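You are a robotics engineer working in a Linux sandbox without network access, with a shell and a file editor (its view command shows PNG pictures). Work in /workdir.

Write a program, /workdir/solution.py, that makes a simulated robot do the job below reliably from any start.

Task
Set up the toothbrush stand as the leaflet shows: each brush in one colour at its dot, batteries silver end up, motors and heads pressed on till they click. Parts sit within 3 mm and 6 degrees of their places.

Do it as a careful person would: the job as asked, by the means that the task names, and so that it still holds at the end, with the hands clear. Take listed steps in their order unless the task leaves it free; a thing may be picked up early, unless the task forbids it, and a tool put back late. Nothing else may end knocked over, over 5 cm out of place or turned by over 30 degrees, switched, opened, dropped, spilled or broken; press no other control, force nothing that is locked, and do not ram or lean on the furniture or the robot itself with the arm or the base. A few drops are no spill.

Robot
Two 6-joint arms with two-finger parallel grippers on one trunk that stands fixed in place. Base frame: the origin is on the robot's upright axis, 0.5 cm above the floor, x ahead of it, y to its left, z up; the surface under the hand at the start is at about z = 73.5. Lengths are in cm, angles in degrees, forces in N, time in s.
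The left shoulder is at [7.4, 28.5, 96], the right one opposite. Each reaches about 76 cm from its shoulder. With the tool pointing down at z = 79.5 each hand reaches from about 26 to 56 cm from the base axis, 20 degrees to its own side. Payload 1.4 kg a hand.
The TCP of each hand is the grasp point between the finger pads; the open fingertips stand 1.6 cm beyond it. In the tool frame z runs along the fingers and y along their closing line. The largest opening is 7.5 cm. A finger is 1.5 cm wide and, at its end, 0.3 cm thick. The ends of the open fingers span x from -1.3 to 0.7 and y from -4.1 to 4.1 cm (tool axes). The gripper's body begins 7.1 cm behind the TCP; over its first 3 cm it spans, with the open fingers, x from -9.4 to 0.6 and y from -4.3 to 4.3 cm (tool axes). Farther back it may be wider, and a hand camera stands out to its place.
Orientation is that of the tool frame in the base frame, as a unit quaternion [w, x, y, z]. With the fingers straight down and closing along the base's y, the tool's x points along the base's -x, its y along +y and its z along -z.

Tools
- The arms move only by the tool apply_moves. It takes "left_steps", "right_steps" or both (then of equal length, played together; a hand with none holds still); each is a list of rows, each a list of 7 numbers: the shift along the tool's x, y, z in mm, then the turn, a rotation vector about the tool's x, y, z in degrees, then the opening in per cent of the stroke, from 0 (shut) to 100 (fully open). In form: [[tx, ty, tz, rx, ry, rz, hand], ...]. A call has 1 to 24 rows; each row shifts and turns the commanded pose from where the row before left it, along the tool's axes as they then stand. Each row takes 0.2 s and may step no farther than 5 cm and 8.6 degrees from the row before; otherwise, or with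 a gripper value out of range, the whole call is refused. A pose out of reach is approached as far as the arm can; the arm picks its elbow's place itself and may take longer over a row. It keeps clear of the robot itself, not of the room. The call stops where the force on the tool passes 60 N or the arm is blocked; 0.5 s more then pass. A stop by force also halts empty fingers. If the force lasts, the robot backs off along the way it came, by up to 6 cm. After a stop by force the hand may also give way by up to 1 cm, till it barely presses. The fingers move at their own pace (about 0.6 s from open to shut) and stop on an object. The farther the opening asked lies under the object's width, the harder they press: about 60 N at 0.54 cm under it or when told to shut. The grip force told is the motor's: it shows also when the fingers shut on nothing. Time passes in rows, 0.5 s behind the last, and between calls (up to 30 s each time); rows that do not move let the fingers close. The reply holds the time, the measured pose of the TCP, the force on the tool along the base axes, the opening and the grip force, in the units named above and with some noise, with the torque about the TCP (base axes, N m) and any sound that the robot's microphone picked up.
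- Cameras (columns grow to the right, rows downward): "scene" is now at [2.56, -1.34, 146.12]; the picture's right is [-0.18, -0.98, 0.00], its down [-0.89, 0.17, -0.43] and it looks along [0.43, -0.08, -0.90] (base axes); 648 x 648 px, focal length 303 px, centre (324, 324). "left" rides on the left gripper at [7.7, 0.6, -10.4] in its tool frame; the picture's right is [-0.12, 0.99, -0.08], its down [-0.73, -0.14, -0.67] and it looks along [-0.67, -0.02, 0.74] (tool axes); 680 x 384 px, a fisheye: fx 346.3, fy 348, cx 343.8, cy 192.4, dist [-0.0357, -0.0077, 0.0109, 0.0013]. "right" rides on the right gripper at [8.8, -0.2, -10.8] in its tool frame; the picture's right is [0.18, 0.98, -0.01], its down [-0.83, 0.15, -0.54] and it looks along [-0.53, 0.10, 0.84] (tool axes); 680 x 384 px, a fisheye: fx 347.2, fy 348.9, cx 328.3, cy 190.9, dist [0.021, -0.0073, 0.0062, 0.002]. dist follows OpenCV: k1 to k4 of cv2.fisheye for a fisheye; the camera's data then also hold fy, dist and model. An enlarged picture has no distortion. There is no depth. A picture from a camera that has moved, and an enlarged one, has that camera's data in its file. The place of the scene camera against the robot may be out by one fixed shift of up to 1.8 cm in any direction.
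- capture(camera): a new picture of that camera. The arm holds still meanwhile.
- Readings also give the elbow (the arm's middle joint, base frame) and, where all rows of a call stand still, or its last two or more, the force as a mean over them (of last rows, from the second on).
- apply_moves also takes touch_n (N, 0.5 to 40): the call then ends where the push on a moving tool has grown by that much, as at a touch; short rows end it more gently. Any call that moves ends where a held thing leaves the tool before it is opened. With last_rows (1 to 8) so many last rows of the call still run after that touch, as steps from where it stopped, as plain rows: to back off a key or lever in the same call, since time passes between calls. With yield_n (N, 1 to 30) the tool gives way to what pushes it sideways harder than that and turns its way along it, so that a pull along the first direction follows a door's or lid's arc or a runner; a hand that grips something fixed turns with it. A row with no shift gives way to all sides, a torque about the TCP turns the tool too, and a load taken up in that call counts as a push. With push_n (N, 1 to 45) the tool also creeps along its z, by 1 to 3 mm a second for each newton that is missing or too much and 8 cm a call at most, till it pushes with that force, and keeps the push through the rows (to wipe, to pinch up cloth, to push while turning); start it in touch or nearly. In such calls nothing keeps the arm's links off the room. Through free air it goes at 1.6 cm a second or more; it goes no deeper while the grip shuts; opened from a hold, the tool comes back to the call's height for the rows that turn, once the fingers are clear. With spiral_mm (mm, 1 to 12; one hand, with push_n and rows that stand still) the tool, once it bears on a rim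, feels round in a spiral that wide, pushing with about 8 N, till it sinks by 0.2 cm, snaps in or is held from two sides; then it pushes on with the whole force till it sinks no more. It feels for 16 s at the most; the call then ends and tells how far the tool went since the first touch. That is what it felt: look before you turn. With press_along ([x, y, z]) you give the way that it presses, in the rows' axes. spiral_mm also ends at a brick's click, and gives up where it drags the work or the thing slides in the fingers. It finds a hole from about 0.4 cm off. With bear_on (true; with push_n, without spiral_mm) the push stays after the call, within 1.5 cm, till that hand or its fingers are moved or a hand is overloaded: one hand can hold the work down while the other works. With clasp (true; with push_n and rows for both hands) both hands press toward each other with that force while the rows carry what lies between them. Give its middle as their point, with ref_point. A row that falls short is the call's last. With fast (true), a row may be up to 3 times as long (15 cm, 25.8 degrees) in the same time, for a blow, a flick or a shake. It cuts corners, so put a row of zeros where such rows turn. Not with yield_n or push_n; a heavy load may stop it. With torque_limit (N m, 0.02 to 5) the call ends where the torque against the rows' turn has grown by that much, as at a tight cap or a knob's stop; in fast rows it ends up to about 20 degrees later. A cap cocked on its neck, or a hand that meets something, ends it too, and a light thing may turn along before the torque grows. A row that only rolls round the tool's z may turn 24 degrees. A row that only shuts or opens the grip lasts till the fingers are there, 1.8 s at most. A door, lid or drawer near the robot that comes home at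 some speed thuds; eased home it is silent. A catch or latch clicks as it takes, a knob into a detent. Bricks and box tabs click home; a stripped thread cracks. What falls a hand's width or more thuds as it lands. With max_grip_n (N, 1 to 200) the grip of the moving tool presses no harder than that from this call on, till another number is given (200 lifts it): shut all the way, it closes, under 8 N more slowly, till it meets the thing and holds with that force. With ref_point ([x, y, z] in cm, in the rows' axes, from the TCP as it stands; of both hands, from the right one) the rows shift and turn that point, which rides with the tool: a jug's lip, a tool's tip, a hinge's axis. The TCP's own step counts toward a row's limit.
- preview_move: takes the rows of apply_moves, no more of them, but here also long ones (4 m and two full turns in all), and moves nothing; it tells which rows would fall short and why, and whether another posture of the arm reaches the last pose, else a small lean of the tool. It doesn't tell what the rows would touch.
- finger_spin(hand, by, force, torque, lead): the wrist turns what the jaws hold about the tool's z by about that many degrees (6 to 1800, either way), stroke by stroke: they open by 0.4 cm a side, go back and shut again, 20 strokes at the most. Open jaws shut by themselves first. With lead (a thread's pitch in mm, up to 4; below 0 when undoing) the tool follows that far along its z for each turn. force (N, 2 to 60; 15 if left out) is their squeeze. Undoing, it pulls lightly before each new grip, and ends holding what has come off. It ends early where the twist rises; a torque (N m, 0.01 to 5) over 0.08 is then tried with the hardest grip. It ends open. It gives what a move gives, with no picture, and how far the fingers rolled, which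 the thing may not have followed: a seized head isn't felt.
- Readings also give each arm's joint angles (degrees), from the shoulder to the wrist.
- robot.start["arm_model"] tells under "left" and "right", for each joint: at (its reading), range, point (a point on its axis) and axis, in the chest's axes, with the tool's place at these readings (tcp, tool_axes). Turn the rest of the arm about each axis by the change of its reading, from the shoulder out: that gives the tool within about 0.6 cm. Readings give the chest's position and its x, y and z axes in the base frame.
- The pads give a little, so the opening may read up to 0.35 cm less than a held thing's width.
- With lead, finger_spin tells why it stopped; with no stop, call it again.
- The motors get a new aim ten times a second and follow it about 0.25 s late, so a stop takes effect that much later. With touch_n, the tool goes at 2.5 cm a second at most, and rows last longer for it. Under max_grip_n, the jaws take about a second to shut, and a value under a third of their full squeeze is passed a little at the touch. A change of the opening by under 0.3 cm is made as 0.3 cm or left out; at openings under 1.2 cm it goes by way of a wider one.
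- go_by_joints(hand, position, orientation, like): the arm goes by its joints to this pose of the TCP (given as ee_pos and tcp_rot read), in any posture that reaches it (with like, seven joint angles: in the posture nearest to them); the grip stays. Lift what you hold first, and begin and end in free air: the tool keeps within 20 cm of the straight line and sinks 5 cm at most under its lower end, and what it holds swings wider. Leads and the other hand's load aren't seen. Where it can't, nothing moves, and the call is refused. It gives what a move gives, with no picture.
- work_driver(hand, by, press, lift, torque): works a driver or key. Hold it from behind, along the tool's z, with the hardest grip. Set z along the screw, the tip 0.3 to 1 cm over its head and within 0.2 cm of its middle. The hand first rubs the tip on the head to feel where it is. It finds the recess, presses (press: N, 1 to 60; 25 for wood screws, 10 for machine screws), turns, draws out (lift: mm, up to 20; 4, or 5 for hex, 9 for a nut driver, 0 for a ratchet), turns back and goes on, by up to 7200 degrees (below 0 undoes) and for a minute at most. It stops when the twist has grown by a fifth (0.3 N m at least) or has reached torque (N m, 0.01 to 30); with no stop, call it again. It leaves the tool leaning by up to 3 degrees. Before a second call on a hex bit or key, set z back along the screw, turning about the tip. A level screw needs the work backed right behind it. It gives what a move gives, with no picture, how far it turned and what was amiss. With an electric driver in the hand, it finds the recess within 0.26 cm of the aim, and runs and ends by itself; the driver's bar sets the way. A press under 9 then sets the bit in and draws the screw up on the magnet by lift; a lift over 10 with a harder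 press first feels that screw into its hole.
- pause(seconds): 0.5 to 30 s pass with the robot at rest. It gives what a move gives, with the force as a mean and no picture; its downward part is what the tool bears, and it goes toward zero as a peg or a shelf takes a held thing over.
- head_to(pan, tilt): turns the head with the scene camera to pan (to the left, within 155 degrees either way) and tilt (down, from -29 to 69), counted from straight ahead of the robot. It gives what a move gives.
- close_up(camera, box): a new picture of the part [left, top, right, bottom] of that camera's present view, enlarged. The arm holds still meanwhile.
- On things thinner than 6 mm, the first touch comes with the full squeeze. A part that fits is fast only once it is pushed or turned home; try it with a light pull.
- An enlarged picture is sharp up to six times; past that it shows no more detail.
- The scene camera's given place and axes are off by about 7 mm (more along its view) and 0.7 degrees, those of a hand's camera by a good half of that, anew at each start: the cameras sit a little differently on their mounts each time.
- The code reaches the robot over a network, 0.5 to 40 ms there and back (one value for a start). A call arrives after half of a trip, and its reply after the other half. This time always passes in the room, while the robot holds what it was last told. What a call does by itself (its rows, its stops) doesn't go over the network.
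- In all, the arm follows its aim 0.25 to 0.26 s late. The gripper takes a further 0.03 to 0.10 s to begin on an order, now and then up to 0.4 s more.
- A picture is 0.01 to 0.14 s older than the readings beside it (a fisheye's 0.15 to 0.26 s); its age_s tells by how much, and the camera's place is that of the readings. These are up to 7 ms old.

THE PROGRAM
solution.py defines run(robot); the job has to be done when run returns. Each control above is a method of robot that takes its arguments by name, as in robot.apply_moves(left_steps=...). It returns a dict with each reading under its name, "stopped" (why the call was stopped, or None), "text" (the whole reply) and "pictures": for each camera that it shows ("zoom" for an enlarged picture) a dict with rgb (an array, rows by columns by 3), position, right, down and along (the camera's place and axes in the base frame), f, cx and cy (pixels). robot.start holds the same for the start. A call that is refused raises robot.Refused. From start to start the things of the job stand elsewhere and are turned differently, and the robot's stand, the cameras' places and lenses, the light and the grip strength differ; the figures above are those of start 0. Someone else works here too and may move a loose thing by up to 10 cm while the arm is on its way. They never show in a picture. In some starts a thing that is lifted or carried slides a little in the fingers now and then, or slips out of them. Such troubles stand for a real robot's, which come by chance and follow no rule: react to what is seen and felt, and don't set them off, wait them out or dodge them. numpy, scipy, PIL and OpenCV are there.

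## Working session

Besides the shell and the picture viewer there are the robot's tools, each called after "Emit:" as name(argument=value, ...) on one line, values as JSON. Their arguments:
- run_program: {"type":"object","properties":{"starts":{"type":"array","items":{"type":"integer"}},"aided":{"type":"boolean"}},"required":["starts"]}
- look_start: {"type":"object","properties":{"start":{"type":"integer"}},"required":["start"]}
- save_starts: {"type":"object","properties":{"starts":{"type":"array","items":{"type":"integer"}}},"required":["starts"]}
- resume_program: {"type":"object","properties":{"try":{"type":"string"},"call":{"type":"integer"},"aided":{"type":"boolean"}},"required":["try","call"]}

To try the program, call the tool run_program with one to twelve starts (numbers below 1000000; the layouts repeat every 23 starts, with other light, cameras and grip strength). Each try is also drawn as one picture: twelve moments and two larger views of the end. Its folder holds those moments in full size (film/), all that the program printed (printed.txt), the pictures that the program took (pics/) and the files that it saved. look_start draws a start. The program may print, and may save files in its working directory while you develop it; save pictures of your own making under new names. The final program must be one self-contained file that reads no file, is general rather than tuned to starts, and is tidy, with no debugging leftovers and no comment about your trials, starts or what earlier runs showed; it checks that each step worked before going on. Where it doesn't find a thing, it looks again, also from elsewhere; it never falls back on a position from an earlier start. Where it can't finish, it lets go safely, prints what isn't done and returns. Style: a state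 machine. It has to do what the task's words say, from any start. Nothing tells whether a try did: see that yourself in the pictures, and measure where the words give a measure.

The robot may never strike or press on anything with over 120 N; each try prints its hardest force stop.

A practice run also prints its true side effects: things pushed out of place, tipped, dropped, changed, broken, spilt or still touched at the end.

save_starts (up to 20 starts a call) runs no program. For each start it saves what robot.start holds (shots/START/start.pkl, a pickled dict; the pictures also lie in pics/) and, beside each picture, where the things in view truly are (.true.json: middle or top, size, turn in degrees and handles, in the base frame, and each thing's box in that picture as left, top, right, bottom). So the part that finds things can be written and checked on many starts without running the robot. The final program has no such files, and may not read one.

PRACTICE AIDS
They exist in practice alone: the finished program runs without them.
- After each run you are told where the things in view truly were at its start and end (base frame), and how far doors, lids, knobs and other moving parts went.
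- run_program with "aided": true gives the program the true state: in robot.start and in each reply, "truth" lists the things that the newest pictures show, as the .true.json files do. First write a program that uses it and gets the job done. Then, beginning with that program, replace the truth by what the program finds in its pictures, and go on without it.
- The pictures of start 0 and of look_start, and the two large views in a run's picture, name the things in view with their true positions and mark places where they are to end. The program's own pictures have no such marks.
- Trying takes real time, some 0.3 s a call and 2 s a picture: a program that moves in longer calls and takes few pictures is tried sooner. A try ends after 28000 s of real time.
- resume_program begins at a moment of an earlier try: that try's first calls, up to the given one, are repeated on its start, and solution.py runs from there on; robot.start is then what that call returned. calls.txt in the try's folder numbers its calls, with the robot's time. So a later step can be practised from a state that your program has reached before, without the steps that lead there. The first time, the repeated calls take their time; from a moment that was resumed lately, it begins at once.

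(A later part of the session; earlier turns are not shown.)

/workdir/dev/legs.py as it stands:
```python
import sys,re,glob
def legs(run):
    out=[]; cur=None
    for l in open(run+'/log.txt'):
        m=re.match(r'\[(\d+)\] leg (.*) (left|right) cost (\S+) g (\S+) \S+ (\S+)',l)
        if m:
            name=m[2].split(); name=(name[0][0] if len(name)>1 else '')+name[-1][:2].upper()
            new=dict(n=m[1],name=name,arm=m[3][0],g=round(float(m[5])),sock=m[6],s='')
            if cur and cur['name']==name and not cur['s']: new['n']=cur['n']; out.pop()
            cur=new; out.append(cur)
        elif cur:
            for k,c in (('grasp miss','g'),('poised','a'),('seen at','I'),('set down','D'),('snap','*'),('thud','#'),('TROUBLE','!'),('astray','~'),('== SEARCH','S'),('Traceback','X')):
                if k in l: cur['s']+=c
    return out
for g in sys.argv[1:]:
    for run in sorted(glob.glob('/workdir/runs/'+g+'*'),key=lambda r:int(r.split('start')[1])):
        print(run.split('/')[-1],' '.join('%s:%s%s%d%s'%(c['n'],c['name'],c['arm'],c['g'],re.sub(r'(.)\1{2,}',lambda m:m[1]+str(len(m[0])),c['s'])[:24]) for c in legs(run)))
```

Emit:
run_program(starts=[12,13,14,15,16,17,18,19,20,22], aided=true)

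```text
start 12: the program ran to its end; ended at 297 s after 168 calls; force stops 0; side effects: none; picture: runs/022_start12/film.png
truly, at the start (base frame, cm): toothbrush stand middle [35.5, 21.0, 75.1], turned -67.0 degrees; blue brush handle middle [68.9, 45.2, 76.6], turned 147.0 degrees; battery middle [37.6, -11.0, 75.5], turned -124.0 degrees; red brush handle middle [23.0, 40.4, 76.6], turned 55.0 degrees; battery middle [51.1, 23.6, 75.5], turned -15.0 degrees; green brush handle middle [32.8, -25.6, 76.6], turned -138.0 degrees; battery middle [51.9, 4.7, 75.5], turned 112.0 degrees; yellow rinsing beaker middle [30.4, 48.5, 77.3], turned -9.0 degrees; teal toothpaste tube middle [56.1, 43.5, 78.7], turned 2.0 degrees; blue brush motor middle [53.6, 10.9, 76.6], turned -47.0 degrees; blue brush head middle [55.1, -2.8, 77.0], turned -79.0 degrees; red brush motor middle [22.6, 53.5, 74.4], turned -125.0 degrees; red brush head middle [58.1, -11.1, 77.0], turned -49.0 degrees; green brush motor middle [43.0, 44.9, 74.4], turned -30.0 degrees; green brush head middle [55.3, -6.2, 77.0], turned -72.0 degrees; spares holder middle [54.8, -9.2, 74.1], turned -68.0 degrees
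truly, at the end (base frame, cm): toothbrush stand middle [35.5, 21.0, 75.1], turned -67.0 degrees; blue brush handle middle [68.9, 45.2, 76.6], turned 147.0 degrees; battery middle [37.6, -11.0, 75.5], turned -124.0 degrees; red brush handle middle [36.1, 20.0, 78.1], turned 101.0 degrees; battery middle [51.1, 23.6, 75.5], turned -15.0 degrees; green brush handle middle [38.3, 14.9, 78.1], turned -126.0 degrees; battery middle [51.9, 4.7, 75.5], turned 112.0 degrees; yellow rinsing beaker middle [30.4, 48.5, 77.3], turned -9.0 degrees; teal toothpaste tube middle [56.1, 43.5, 78.7], turned 2.0 degrees; blue brush motor middle [53.6, 10.9, 76.6], turned -47.0 degrees; blue brush head middle [55.1, -2.8, 77.0], turned -79.0 degrees; red brush motor middle [22.6, 53.5, 74.4], turned -125.0 degrees; red brush head middle [58.1, -11.1, 77.0], turned -49.0 degrees; green brush motor middle [43.0, 44.9, 74.4], turned -30.0 degrees; green brush head middle [55.3, -6.2, 77.0], turned -72.0 degrees; spares holder middle [54.8, -9.2, 74.1], turned -68.0 degrees
truly, parts that move: bathroom door lever turns from 0 (shut) to 40 (open) degrees: -0 at the start, -0 to -0 on the way, -0 at the end
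Not done: blue handle, blue motor, blue head, red motor, red head, green motor, green head, battery, battery, battery, tube, beaker

start 13: the program ran to its end; ended at 1383 s after 1017 calls; force stops 0; side effects: none; picture: runs/022_start13/film.png
truly, at the start (base frame, cm): toothbrush stand middle [45.5, 4.6, 75.2], turned -80.0 degrees; blue brush handle middle [46.5, -20.7, 76.6], turned -162.0 degrees; battery middle [40.1, -14.1, 75.6], turned -99.0 degrees; red brush handle middle [31.5, -4.4, 76.6], turned 42.0 degrees; battery middle [39.6, -26.2, 75.6], turned 175.0 degrees; green brush handle middle [46.9, 46.4, 76.6], turned 112.0 degrees; battery middle [49.2, -37.2, 75.6], turned 32.0 degrees; yellow rinsing beaker middle [34.0, 38.9, 77.3], turned -95.0 degrees; teal toothpaste tube middle [69.4, 35.3, 78.8], turned -68.0 degrees; blue brush motor middle [57.1, 18.7, 74.4], turned 82.0 degrees; blue brush head middle [63.1, -20.6, 77.0], turned -91.0 degrees; red brush motor middle [53.7, 31.1, 74.4], turned -12.0 degrees; red brush head middle [61.4, -29.6, 77.0], turned -81.0 degrees; green brush motor middle [60.8, 42.5, 74.4], turned -109.0 degrees; green brush head middle [60.3, -22.2, 77.0], turned -83.0 degrees; spares holder middle [58.9, -23.1, 74.2], turned -101.0 degrees
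truly, at the end (base frame, cm): toothbrush stand middle [45.5, 4.6, 75.2], turned -80.0 degrees; blue brush handle middle [45.0, 9.0, 78.2], turned -119.0 degrees; red brush handle middle [46.0, 3.5, 78.2], turned 33.0 degrees; green brush handle middle [46.8, -2.1, 78.2], turned 62.0 degrees; yellow rinsing beaker middle [43.8, 15.5, 78.9], turned -67.0 degrees; teal toothpaste tube middle [47.8, -7.3, 80.4], turned -80.0 degrees; blue brush motor middle [45.0, 9.0, 84.3], turned 103.0 degrees; blue brush head middle [44.9, 9.0, 89.4], turned -80.0 degrees; red brush motor middle [46.0, 3.5, 84.3], turned 159.0 degrees; red brush head middle [45.8, 3.5, 89.4], turned -79.0 degrees; green brush motor middle [46.8, -2.1, 84.3], turned -154.0 degrees; green brush head middle [46.7, -2.1, 89.4], turned -80.0 degrees; spares holder middle [58.9, -23.1, 74.2], turned -101.0 degrees
approach: the green motor isn't where it was
The stand is set up.

start 14: the program ran to its end; ended at 1313 s after 959 calls; force stops 0; side effects: none; picture: runs/022_start14/film.png
truly, at the start (base frame, cm): toothbrush stand middle [40.8, 16.8, 76.7], turned -95.0 degrees; blue brush handle middle [39.8, 44.3, 78.1], turned 174.0 degrees; battery middle [51.2, -5.5, 77.1], turned 152.0 degrees; red brush handle middle [58.3, 19.3, 78.1], turned 138.0 degrees; battery middle [46.7, -20.2, 77.1], turned -102.0 degrees; green brush handle middle [30.9, 41.6, 78.1], turned -161.0 degrees; battery middle [45.3, -0.3, 77.1], turned -80.0 degrees; yellow rinsing beaker middle [40.3, -8.4, 78.8], turned -76.0 degrees; teal toothpaste tube middle [51.7, 18.0, 80.2], turned 168.0 degrees; blue brush motor middle [52.4, 34.6, 78.1], turned -78.0 degrees; blue brush head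 middle [61.1, -10.5, 78.5], turned -110.0 degrees; red brush motor middle [57.4, 48.7, 75.9], turned -118.0 degrees; red brush head middle [60.7, -15.8, 78.5], turned -66.0 degrees; green brush motor middle [34.4, 36.3, 75.9], turned 15.0 degrees; green brush head middle [61.9, -4.4, 78.5], turned -87.0 degrees; toothbrush leaflet middle [73.4, 19.3, 87.7], turned -75.0 degrees
truly, at the end (base frame, cm): toothbrush stand middle [40.8, 16.8, 76.7], turned -95.0 degrees; blue brush handle middle [41.3, 21.1, 79.7], turned 137.0 degrees; red brush handle middle [40.9, 15.6, 79.7], turned 123.0 degrees; green brush handle middle [40.4, 10.1, 79.7], turned 111.0 degrees; yellow rinsing beaker middle [41.9, 27.5, 80.3], turned 29.0 degrees; teal toothpaste tube middle [40.0, 5.0, 81.8], turned 85.0 degrees; blue brush motor middle [41.3, 21.1, 85.6], turned -74.0 degrees; blue brush head middle [41.2, 21.1, 90.6], turned -95.0 degrees; red brush motor middle [40.9, 15.6, 85.6], turned 88.0 degrees; red brush head middle [40.7, 15.6, 90.6], turned -94.0 degrees; green brush motor middle [40.4, 10.1, 85.6], turned 159.0 degrees; green brush head middle [40.3, 10.1, 90.6], turned -94.0 degrees; spares holder middle [60.1, -9.6, 75.7], turned -92.0 degrees
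truly, parts that move: bathroom door lever turns from 0 (shut) to 40 (open) degrees: -0 at the start, -0 to -0 on the way, -0 at the end
carry: the stand isn't where it was
The stand is set up.

start 15: the program ran to its end; ended at 1216 s after 802 calls; force stops 0; side effects: brushes blue head was dropped, not set down; picture: runs/022_start15/film.png
truly, at the start (base frame, cm): toothbrush stand middle [44.7, 0.4, 75.0], turned -100.0 degrees; blue brush handle middle [34.4, -21.9, 76.4], turned 83.0 degrees; battery middle [31.1, -6.8, 75.4], turned 17.0 degrees; red brush handle middle [52.8, 42.2, 76.4], turned 73.0 degrees; battery middle [62.6, -32.3, 75.4], turned -143.0 degrees; green brush handle middle [62.8, 36.4, 76.4], turned -117.0 degrees; battery middle [32.6, -32.3, 75.4], turned -58.0 degrees; yellow rinsing beaker middle [55.5, -0.3, 77.0], turned -27.0 degrees; teal toothpaste tube middle [37.0, -37.7, 78.4], turned -41.0 degrees; blue brush motor middle [58.1, 21.8, 74.3], turned -162.0 degrees; blue brush head middle [57.1, -34.0, 76.7], turned -90.0 degrees; red brush motor middle [46.9, 21.2, 74.3], turned -148.0 degrees; red brush head middle [56.1, -26.4, 76.7], turned -97.0 degrees; green brush motor middle [60.1, 29.1, 74.3], turned -1.0 degrees; green brush head middle [55.7, -29.6, 76.7], turned -74.0 degrees; spares holder middle [53.4, -28.3, 74.0], turned -81.0 degrees
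truly, at the end (base frame, cm): toothbrush stand middle [44.7, 0.4, 75.0], turned -100.0 degrees; blue brush handle middle [45.6, 4.4, 77.8], turned 95.0 degrees; red brush handle middle [44.7, -0.8, 77.8], turned 13.0 degrees; green brush handle middle [43.7, -6.0, 77.8], turned -158.0 degrees; yellow rinsing beaker middle [55.5, -0.3, 77.0], turned -27.0 degrees; teal toothpaste tube middle [37.0, -37.7, 78.4], turned -41.0 degrees; blue brush motor middle [45.6, 4.4, 83.6], turned 91.0 degrees; blue brush head middle [38.6, 5.9, 73.7], turned -8.0 degrees; red brush motor middle [44.7, -0.8, 83.6], turned 51.0 degrees; red brush head middle [44.5, -0.8, 88.4], turned -100.0 degrees; green brush motor middle [43.7, -6.0, 83.6], turned 151.0 degrees; green brush head middle [43.6, -6.0, 88.4], turned -100.0 degrees; spares holder middle [53.4, -28.3, 74.0], turned -81.0 degrees
press: stopped in row 3 (right hand): the arm was blocked; the commanded pose is now the measured one
check: the blue head isn't where it was
Not done: blue head, tube, beaker

start 16: the program ran to its end; ended at 1342 s after 929 calls; force stops 0; side effects: none; picture: runs/022_start16/film.png
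truly, at the start (base frame, cm): toothbrush stand middle [45.5, -6.0, 75.1], turned -125.0 degrees; blue brush handle middle [63.9, 30.8, 76.5], turned 3.0 degrees; battery middle [27.3, -30.9, 75.5], turned -57.0 degrees; red brush handle middle [41.7, 34.8, 76.5], turned 68.0 degrees; battery middle [43.4, -49.0, 75.5], turned 26.0 degrees; green brush handle middle [56.0, 34.7, 76.5], turned 89.0 degrees; battery middle [40.6, -23.2, 75.5], turned 52.0 degrees; yellow rinsing beaker middle [31.3, -44.1, 77.2], turned 103.0 degrees; teal toothpaste tube middle [31.5, -24.2, 78.7], turned -17.0 degrees; blue brush motor middle [65.3, 22.3, 74.4], turned 34.0 degrees; blue brush head middle [55.3, -34.9, 76.9], turned -59.0 degrees; red brush motor middle [57.0, 15.7, 74.4], turned 24.0 degrees; red brush head middle [56.1, -38.7, 76.9], turned -91.0 degrees; green brush motor middle [46.2, 23.8, 74.4], turned 76.0 degrees; green brush head middle [53.7, -41.8, 76.9], turned -85.0 degrees; spares holder middle [52.9, -37.4, 74.1], turned -95.0 degrees
truly, at the end (base frame, cm): toothbrush stand middle [45.5, -6.0, 75.1], turned -125.0 degrees; blue brush handle middle [48.2, -2.6, 78.1], turned -32.0 degrees; battery middle [48.2, -2.6, 80.3], turned 74.0 degrees; red brush handle middle [45.0, -7.1, 78.1], turned 55.0 degrees; battery middle [45.0, -7.1, 80.3], turned 39.0 degrees; green brush handle middle [41.8, -11.6, 78.1], turned 82.0 degrees; battery middle [41.9, -11.6, 80.3], turned 36.0 degrees; yellow rinsing beaker middle [52.0, 2.7, 78.8], turned -153.0 degrees; teal toothpaste tube middle [38.9, -15.8, 80.2], turned 52.0 degrees; blue brush motor middle [48.2, -2.6, 84.1], turned 138.0 degrees; blue brush head middle [48.1, -2.5, 89.1], turned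 -125.0 degrees; red brush motor middle [45.0, -7.1, 84.1], turned 155.0 degrees; red brush head middle [44.9, -7.0, 89.1], turned -125.0 degrees; green brush motor middle [41.8, -11.6, 84.1], turned 78.0 degrees; green brush head middle [41.7, -11.5, 89.1], turned -126.0 degrees; spares holder middle [52.9, -37.4, 74.1], turned -95.0 degrees
grasp: the fingers don't get around the blue motor
The stand is set up.

start 17: the program did not end by itself; ended at 1234 s after 875 calls; force stops 0; side effects: brushes beaker is still touched; picture: runs/022_start17/film.png
truly, at the start (base frame, cm): toothbrush stand middle [46.9, -22.0, 75.7], turned -100.0 degrees; blue brush handle middle [32.1, -53.7, 77.1], turned -62.0 degrees; battery middle [35.6, -17.0, 76.1], turned -83.0 degrees; red brush handle middle [34.9, -4.4, 77.1], turned -152.0 degrees; battery middle [36.8, -25.2, 76.1], turned -95.0 degrees; green brush handle middle [56.6, 9.0, 77.1], turned 166.0 degrees; battery middle [55.2, -65.6, 76.1], turned 102.0 degrees; yellow rinsing beaker middle [34.9, -44.3, 77.8], turned -47.0 degrees; teal toothpaste tube middle [56.8, -15.0, 79.2], turned -38.0 degrees; blue brush motor middle [65.8, 0.4, 75.0], turned -81.0 degrees; blue brush head middle [51.6, -47.0, 77.5], turned -85.0 degrees; red brush motor middle [59.3, 0.4, 75.0], turned -73.0 degrees; red brush head middle [52.4, -43.5, 77.5], turned -88.0 degrees; green brush motor middle [65.1, 11.9, 75.0], turned 180.0 degrees; green brush head middle [54.1, -50.8, 77.5], turned -104.0 degrees; spares holder middle [50.7, -47.9, 74.8], turned -89.0 degrees
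truly, at the end (base frame, cm): toothbrush stand middle [47.1, -22.1, 75.7], turned -99.0 degrees; blue brush handle middle [47.9, -17.9, 78.6], turned 8.0 degrees; battery middle [46.4, -28.5, 80.8], turned -103.0 degrees; red brush handle middle [47.1, -23.2, 78.6], turned -158.0 degrees; battery middle [47.1, -23.2, 80.8], turned -82.0 degrees; green brush handle middle [46.3, -28.5, 78.6], turned 124.0 degrees; battery middle [47.9, -17.9, 80.8], turned 175.0 degrees; yellow rinsing beaker middle [48.6, -10.8, 83.5], turned 33.0 degrees; teal toothpaste tube middle [45.6, -33.6, 80.7], turned 79.0 degrees; blue brush motor middle [47.9, -17.9, 84.5], turned 54.0 degrees; blue brush head middle [47.8, -17.9, 89.5], turned -99.0 degrees; red brush motor middle [47.1, -23.2, 84.5], turned 111.0 degrees; red brush head middle [47.0, -23.2, 89.4], turned -97.0 degrees; green brush motor middle [46.3, -28.5, 84.5], turned 14.0 degrees; green brush head middle [46.2, -28.5, 89.4], turned -99.0 degrees; toothbrush leaflet middle [74.0, -30.2, 87.5], turned -94.0 degrees

start 18: the program ran to its end; ended at 1207 s after 854 calls; force stops 0; side effects: none; picture: runs/022_start18/film.png
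truly, at the start (base frame, cm): toothbrush stand middle [36.2, 1.5, 75.7], turned -101.0 degrees; blue brush handle middle [53.0, 31.4, 77.2], turned -139.0 degrees; battery middle [59.5, -28.7, 76.2], turned 65.0 degrees; red brush handle middle [40.7, 30.3, 77.2], turned 42.0 degrees; battery middle [30.0, -27.2, 76.2], turned -176.0 degrees; green brush handle middle [52.0, 19.8, 77.2], turned 90.0 degrees; battery middle [62.9, -31.1, 76.2], turned -139.0 degrees; yellow rinsing beaker middle [47.6, -13.0, 77.9], turned -4.0 degrees; teal toothpaste tube middle [23.9, -7.9, 79.4], turned -24.0 degrees; blue brush motor middle [47.2, 37.9, 75.0], turned 131.0 degrees; blue brush head middle [45.5, -35.6, 77.6], turned -97.0 degrees; red brush motor middle [57.5, 11.3, 75.0], turned -143.0 degrees; red brush head middle [44.1, -26.7, 77.6], turned -93.0 degrees; green brush motor middle [43.2, 22.0, 75.0], turned 178.0 degrees; green brush head middle [46.9, -32.9, 77.6], turned -82.0 degrees; spares holder middle [43.9, -31.5, 74.8], turned -92.0 degrees
truly, at the end (base frame, cm): toothbrush stand middle [36.2, 1.5, 75.7], turned -101.0 degrees; blue brush handle middle [37.3, 5.7, 78.8], turned 176.0 degrees; red brush handle middle [36.2, 0.3, 78.8], turned 40.0 degrees; battery middle [35.2, -5.2, 81.0], turned 150.0 degrees; green brush handle middle [35.1, -5.2, 78.8], turned 75.0 degrees; yellow rinsing beaker middle [38.6, 12.2, 79.5], turned -27.0 degrees; teal toothpaste tube middle [34.1, -10.4, 80.9], turned -102.0 degrees; blue brush motor middle [37.3, 5.7, 84.9], turned 60.0 degrees; blue brush head middle [37.2, 5.8, 89.9], turned -101.0 degrees; red brush motor middle [36.2, 0.3, 84.9], turned -99.0 degrees; red brush head middle [36.1,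 0.3, 89.9], turned -102.0 degrees; green brush motor middle [35.1, -5.2, 84.9], turned 35.0 degrees; green brush head middle [35.0, -5.2, 89.9], turned -102.0 degrees; spares holder middle [43.9, -31.5, 74.8], turned -92.0 degrees
The stand is set up.

start 19: the program ran to its end; ended at 778 s after 486 calls; force stops 0; side effects: none; picture: runs/022_start19/film.png
truly, at the start (base frame, cm): toothbrush stand middle [34.7, -7.1, 75.3], turned -79.0 degrees; blue brush handle middle [45.0, 12.0, 76.8], turned 173.0 degrees; battery middle [34.4, -45.6, 75.7], turned 170.0 degrees; red brush handle middle [33.4, 36.6, 76.8], turned -25.0 degrees; battery middle [53.6, -53.6, 75.7], turned 103.0 degrees; green brush handle middle [52.6, -9.8, 76.8], turned 34.0 degrees; battery middle [46.2, -23.3, 75.7], turned -126.0 degrees; yellow rinsing beaker middle [44.9, -45.2, 77.5], turned -102.0 degrees; teal toothpaste tube middle [58.6, -46.1, 79.0], turned 125.0 degrees; blue brush motor middle [43.5, 25.0, 76.8], turned -62.0 degrees; blue brush head middle [54.1, -28.9, 77.2], turned -83.0 degrees; red brush motor middle [30.7, 15.8, 74.6], turned -52.0 degrees; red brush head middle [56.6, -31.6, 77.2], turned -96.0 degrees; green brush motor middle [37.5, 26.4, 74.6], turned 62.0 degrees; green brush head middle [55.2, -37.2, 77.2], turned -51.0 degrees; spares holder middle [53.0, -34.5, 74.3], turned -81.0 degrees
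truly, at the end (base frame, cm): toothbrush stand middle [34.7, -7.1, 75.3], turned -79.0 degrees; blue brush handle middle [34.1, -2.6, 78.4], turned 144.0 degrees; battery middle [35.0, -8.2, 80.7], turned 172.0 degrees; red brush handle middle [35.1, -8.2, 78.4], turned -24.0 degrees; battery middle [34.0, -2.6, 80.7], turned 165.0 degrees; green brush handle middle [36.2, -13.7, 78.4], turned 44.0 degrees; battery middle [36.2, -13.8, 80.7], turned -121.0 degrees; yellow rinsing beaker middle [44.9, -45.2, 77.5], turned -102.0 degrees; teal toothpaste tube middle [58.6, -46.1, 79.0], turned 125.0 degrees; blue brush motor middle [34.1, -2.6, 84.5], turned -101.0 degrees; blue brush head middle [54.1, -28.9, 77.2], turned -83.0 degrees; red brush motor middle [35.1, -8.2, 84.5], turned -22.0 degrees; red brush head middle [56.6, -31.6, 77.2], turned -96.0 degrees; green brush motor middle [37.5, 26.4, 74.6], turned 62.0 degrees; green brush head middle [55.2, -37.2, 77.2], turned -51.0 degrees; spares holder middle [53.0, -34.5, 74.3], turned -81.0 degrees
approach: there is no free way for the arm
approach: there is no free way for the arm
approach: there is no free way for the arm
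approach: there is no free way for the arm
approach: there is no free way for the arm
approach: there is no free way for the arm
approach: there is no free way for the arm
approach: there is no free way for the arm
approach: there is no free way for the arm
approach: there is no free way for the arm
approach: there is no free way for the arm
approach: there is no free way for the arm
Not done: blue head, red head, green motor, green head, tube, beaker

start 20: the program ran to its end; ended at 1455 s after 966 calls; force stops 0; side effects: none; picture: runs/022_start20/film.png
truly, at the start (base frame, cm): toothbrush stand middle [37.9, -3.6, 75.6], turned 69.0 degrees; blue brush handle middle [72.6, 36.9, 77.0], turned -168.0 degrees; battery middle [24.5, -31.6, 76.0], turned 33.0 degrees; red brush handle middle [33.9, 35.9, 77.0], turned -52.0 degrees; battery middle [41.3, -27.8, 76.0], turned -56.0 degrees; green brush handle middle [55.2, 10.0, 77.0], turned 80.0 degrees; battery middle [40.2, -21.7, 76.0], turned -145.0 degrees; yellow rinsing beaker middle [22.6, -21.1, 77.7], turned -119.0 degrees; teal toothpaste tube middle [52.0, -12.0, 79.1], turned 155.0 degrees; blue brush motor middle [60.0, 18.6, 74.9], turned 33.0 degrees; blue brush head middle [54.9, -34.0, 77.4], turned -90.0 degrees; red brush motor middle [39.8, 17.9, 74.9], turned -88.0 degrees; red brush head middle [54.9, -38.2, 77.4], turned -90.0 degrees; green brush motor middle [42.1, 27.8, 74.9], turned 134.0 degrees; green brush head middle [55.0, -29.9, 77.4], turned -90.0 degrees; spares holder middle [52.3, -34.0, 74.7], turned -90.0 degrees
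truly, at the end (base frame, cm): toothbrush stand middle [38.0, -3.7, 75.6], turned 70.0 degrees; blue brush handle middle [36.3, -7.6, 78.5], turned 137.0 degrees; red brush handle middle [38.1, -2.6, 78.5], turned -124.0 degrees; battery middle [38.1, -2.6, 80.7], turned -46.0 degrees; green brush handle middle [39.9, 2.3, 78.5], turned 75.0 degrees; battery middle [36.3, -7.6, 80.7], turned -119.0 degrees; yellow rinsing beaker middle [34.1, -13.3, 79.2], turned 141.0 degrees; teal toothpaste tube middle [41.8, 7.0, 80.5], turned -110.0 degrees; blue brush motor middle [36.3, -7.6, 84.2], turned -60.0 degrees; blue brush head middle [36.4, -7.6, 89.0], turned 70.0 degrees; red brush motor middle [38.1, -2.6, 84.2], turned -38.0 degrees; red brush head middle [38.2, -2.7, 89.0], turned 70.0 degrees; green brush motor middle [39.9, 2.3, 84.2], turned 46.0 degrees; green brush head middle [40.1, 2.3, 89.0], turned 70.0 degrees; spares holder middle [52.3, -34.0, 74.7], turned -90.0 degrees
check: the tube isn't home yet
The stand is set up.

start 22: the program ran to its end; ended at 1433 s after 968 calls; force stops 0; side effects: none; picture: runs/022_start22/film.png
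truly, at the start (base frame, cm): toothbrush stand middle [35.5, 20.4, 75.4], turned -37.0 degrees; blue brush handle middle [0.5, 56.7, 76.8], turned -36.0 degrees; battery middle [27.1, 17.1, 75.8], turned 14.0 degrees; red brush handle middle [34.5, -9.3, 76.8], turned -91.0 degrees; battery middle [41.7, 26.4, 75.8], turned -96.0 degrees; green brush handle middle [46.5, 23.0, 76.8], turned -82.0 degrees; battery middle [64.6, -8.9, 75.8], turned -64.0 degrees; yellow rinsing beaker middle [33.7, 59.4, 77.5], turned -155.0 degrees; teal toothpaste tube middle [70.3, 11.2, 78.9], turned -153.0 degrees; blue brush motor middle [19.3, 59.5, 74.6], turned 4.0 degrees; blue brush head middle [56.5, -0.2, 77.2], turned -63.0 degrees; red brush motor middle [38.3, 40.0, 74.6], turned -97.0 degrees; red brush head middle [56.8, 3.0, 77.2], turned -87.0 degrees; green brush motor middle [20.0, 47.9, 74.6], turned 10.0 degrees; green brush head middle [61.2, -1.0, 77.2], turned -66.0 degrees; bathroom door lever middle [51.8, -62.5, 101.4], turned to -0.0 degrees (shut 0.0, open 40.0)
truly, at the end (base frame, cm): toothbrush stand middle [35.5, 20.4, 75.4], turned -37.0 degrees; blue brush handle middle [32.2, 23.1, 78.3], turned -50.0 degrees; battery middle [36.6, 19.9, 80.6], turned 69.0 degrees; red brush handle middle [36.6, 19.9, 78.3], turned -66.0 degrees; battery middle [32.2, 23.1, 80.6], turned -113.0 degrees; green brush handle middle [41.0, 16.7, 78.3], turned -79.0 degrees; yellow rinsing beaker middle [27.0, 26.9, 79.0], turned -19.0 degrees; teal toothpaste tube middle [45.1, 13.5, 80.4], turned 142.0 degrees; blue brush motor middle [32.2, 23.1, 84.3], turned 1.0 degrees; blue brush head middle [32.1, 23.0, 89.3], turned -36.0 degrees; red brush motor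 middle [36.6, 19.9, 84.3], turned 6.0 degrees; red brush head middle [36.5, 19.8, 89.3], turned -37.0 degrees; green brush motor middle [41.0, 16.7, 84.3], turned 11.0 degrees; green brush head middle [40.9, 16.5, 89.3], turned -36.0 degrees; toothbrush leaflet middle [58.8, 42.6, 87.6], turned -54.0 degrees
truly, parts that move: bathroom door lever turns from 0 (shut) to 40 (open) degrees: -0 at the start, -0 to -0 on the way, -0 at the end
The stand is set up.
```

```bash
cd /workdir; python3 dev/legs.py 022; tail -5 runs/022_start17/log.txt; cat runs/022_start17/printed.txt | tail; dmesg 2>/dev/null | tail -3; ls runs/022_start17; df -h . | tail -1
```

```text
022_start12 81:rHAl0ga3I 121:gHAr30gaaI
022_start13 61:bHAr30ga3I 98:rHAr25gaaI 135:gHAl20ga4I 185:BAl20ga5Ia4I 275:BAr15gaI 315:BAr20gaaI 355:bMOl-40ggD 383:bMOl10ga3I* 434:rMOl95gD 456:rMOl55gD 479:rMOl15ga4IaaI* 567:gMOl105!S 583:gMOl-40gD 607:gMOr15ga5IaI* 688:bHEr30ga3I* 753:rHEr25ga3I* 801:gHEr25g3a3I* 860:TUl70gaaIaaI 923:BEl5gaaI 981:gHEr20g
022_start14 61:bHAl10ggaaI 108:rHAl15ggaaI 152:gHAl10ga5I 201:BAr25gaaI 240:BAr30gaaI 282:BAl10ga3I 323:bMOl10ga4I* 369:rMOl-45ggD 396:rMOl10ga3I* 443:gMOl65gaaI 479:gMOl10g* 494:bHEr40g3D 535:bHEl10gaaI* 585:rHEr30ggD 618:rHEl10gaaI* 670:gHEr35gga5I!S 754:gHEr34a5I* 823:TUr70ga4I 888:BEl15ga5I
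022_start15 66:bHAr25gaaI 104:rHAl15gaI 146:gHAl30ga5I 210:BAr30gaaI 251:BAr30gaI 284:BAr25ggaaI 325:bMOl-45gD 350:bMOl15ga4IaaI* 424:rMOl-40gD 449:rMOl15gaaI* 492:gMOl110ggD 518:gMOl55gD 542:gMOr10gaaIaaI* 599:bHEr30gaIaaI!#!S 699:rHEr25gaaI* 747:gHEr20gaaI* 792:bHEl60
022_start16 60:bHAl30ga3I 105:rHAl25ga3I 146:gHAl25gaaI 185:BAr10ga3I 223:BAr10gaaI 260:BAr15ga5Ia4I 355:bMOl115g4! 397:bMOl115gD 423:bMOr-40gD 447:bMOr20gaaI* 493:rMOl100gD 521:rMOr-40gD 545:rMOr10gaIaaI* 603:gMOl55gD 627:gMOr10gaI* 667:bHEr35gaI* 704:rHEr10gaaI* 752:gHEr5gaI* 791:TUr5gD 814:TUr40gaaI 862:BEr-35ga3I
022_start17 60:bHAr10gaaI 98:rHAr10ga4I 146:gHAr45g4a3I 201:BAr10gaI 232:BAr10gaaI 268:BAr35gaaI 311:bMOl135gD 336:bMOr-40gD 360:bMOr10ga5IaaI* 450:rMOr90ggD 485:rMOr55gD 508:rMOr10ggaaIaI* 569:gMOl-40gD 593:gMOr10gaaI* 639:bHEr15gaaI* 690:rHEr10gga5I* 759:gHEr20gga3I* 813:TUr40ggaaI 859:BEr10g
022_start18 62:bHAl10ga5I 125:rHAl10ga4I 182:gHAl10gaaI 220:BAr5ga4I 267:BAr15ggaI 308:BAr25ga3I 354:bMOl-70gD 376:bMOl-40gD 401:bMOl10gaaI* 443:rMOr-40ggD 477:rMOr10gaI* 514:gMOl-40ggD 542:gMOl10ga5I* 599:bHEr25gaaI* 644:rHEr10ga3I* 693:gHEr5gaaI* 740:TUr-20gaaI 782:BEl35ggaaI
022_start19 62:bHAl10gaaI 101:rHAl10gaaI 141:gHAr15gaaI 179:BAr10ga5I 234:BAr5gaI 265:BAr20ga3I 306:bMOl10ga3IaaI* 373:rMOr-45gD 397:rMOr10ga3I* 446:gMOl55! 451:gMOl55! 454:gMOl55! 457:gMOl55! 460:gMOl55! 463:gMOl55! 466:gMOl55! 469:gMOl55! 472:gMOl55! 475:gMOl55! 478:gMOl55! 481:gMOl55!
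022_start20 59:bHAl55ggaaI 112:rHAl10ga3I 156:gHAl15gaaI 198:BAr10gaaI 237:BAr10gaaI 271:BAr10ga3I 315:bMOl100gD 341:bMOr-40gD 366:bMOr10gaaI* 401:rMOl80gD 424:rMOr-40gD 447:rMOr10ga3I* 500:gMOl-40gD 525:gMOl10gaI* 558:bHEr10gaI* 607:rHEr10gaaI* 658:gHEr15ga4I* 726:TUr10ggD 761:TUl40gga4I 810:BEr-10ga4I 876:TUl-15g! 897:TUl45g 929:TUl40g
022_start22 82:bHAl-15ga3I 130:rHAl10ga4I 183:gHAl10ga4I 232:BAr40ga3I 279:BAl10ga3I 323:BAl10ga3I 363:bMOl85gD 386:bMOr-40gD 411:bMOl10gaaI* 453:rMOl60gD 476:rMOr-40gD 503:rMOl10gaI* 539:gMOl55gD 562:gMOr-40gD 586:gMOl10gaaI* 628:bHEl30g3a3I* 692:rHEl30gga4I* 752:gHEr40gD 783:gHEl10gaaI* 823:TUl65gD 846:TUl0gaaI 884:BEl5g3aI
[869] loose beaker 0.83 0.86 [-0.03  0.07  0.17  0.01 -0.25  7.32]
[869] grasp miss [-0.08  0.04 -0.21] gap 7.50
[870] creep 5.98 [ 0.06 -0.04  0.08 -0.1   0.02 -0.01] [-0.08 -1.67 -0.38 -0.04  0.18 -0.11]
[871] closed 5.28 5.38 21.00
[872] == CARRY beaker t=1226 real=1449
calls.txt
ck
film
film.png
job.pkl
log.txt
ov
pics
printed.txt
rec.pkl
solution.py
/dev/vda        252G  9.6G   72G  12% /
```

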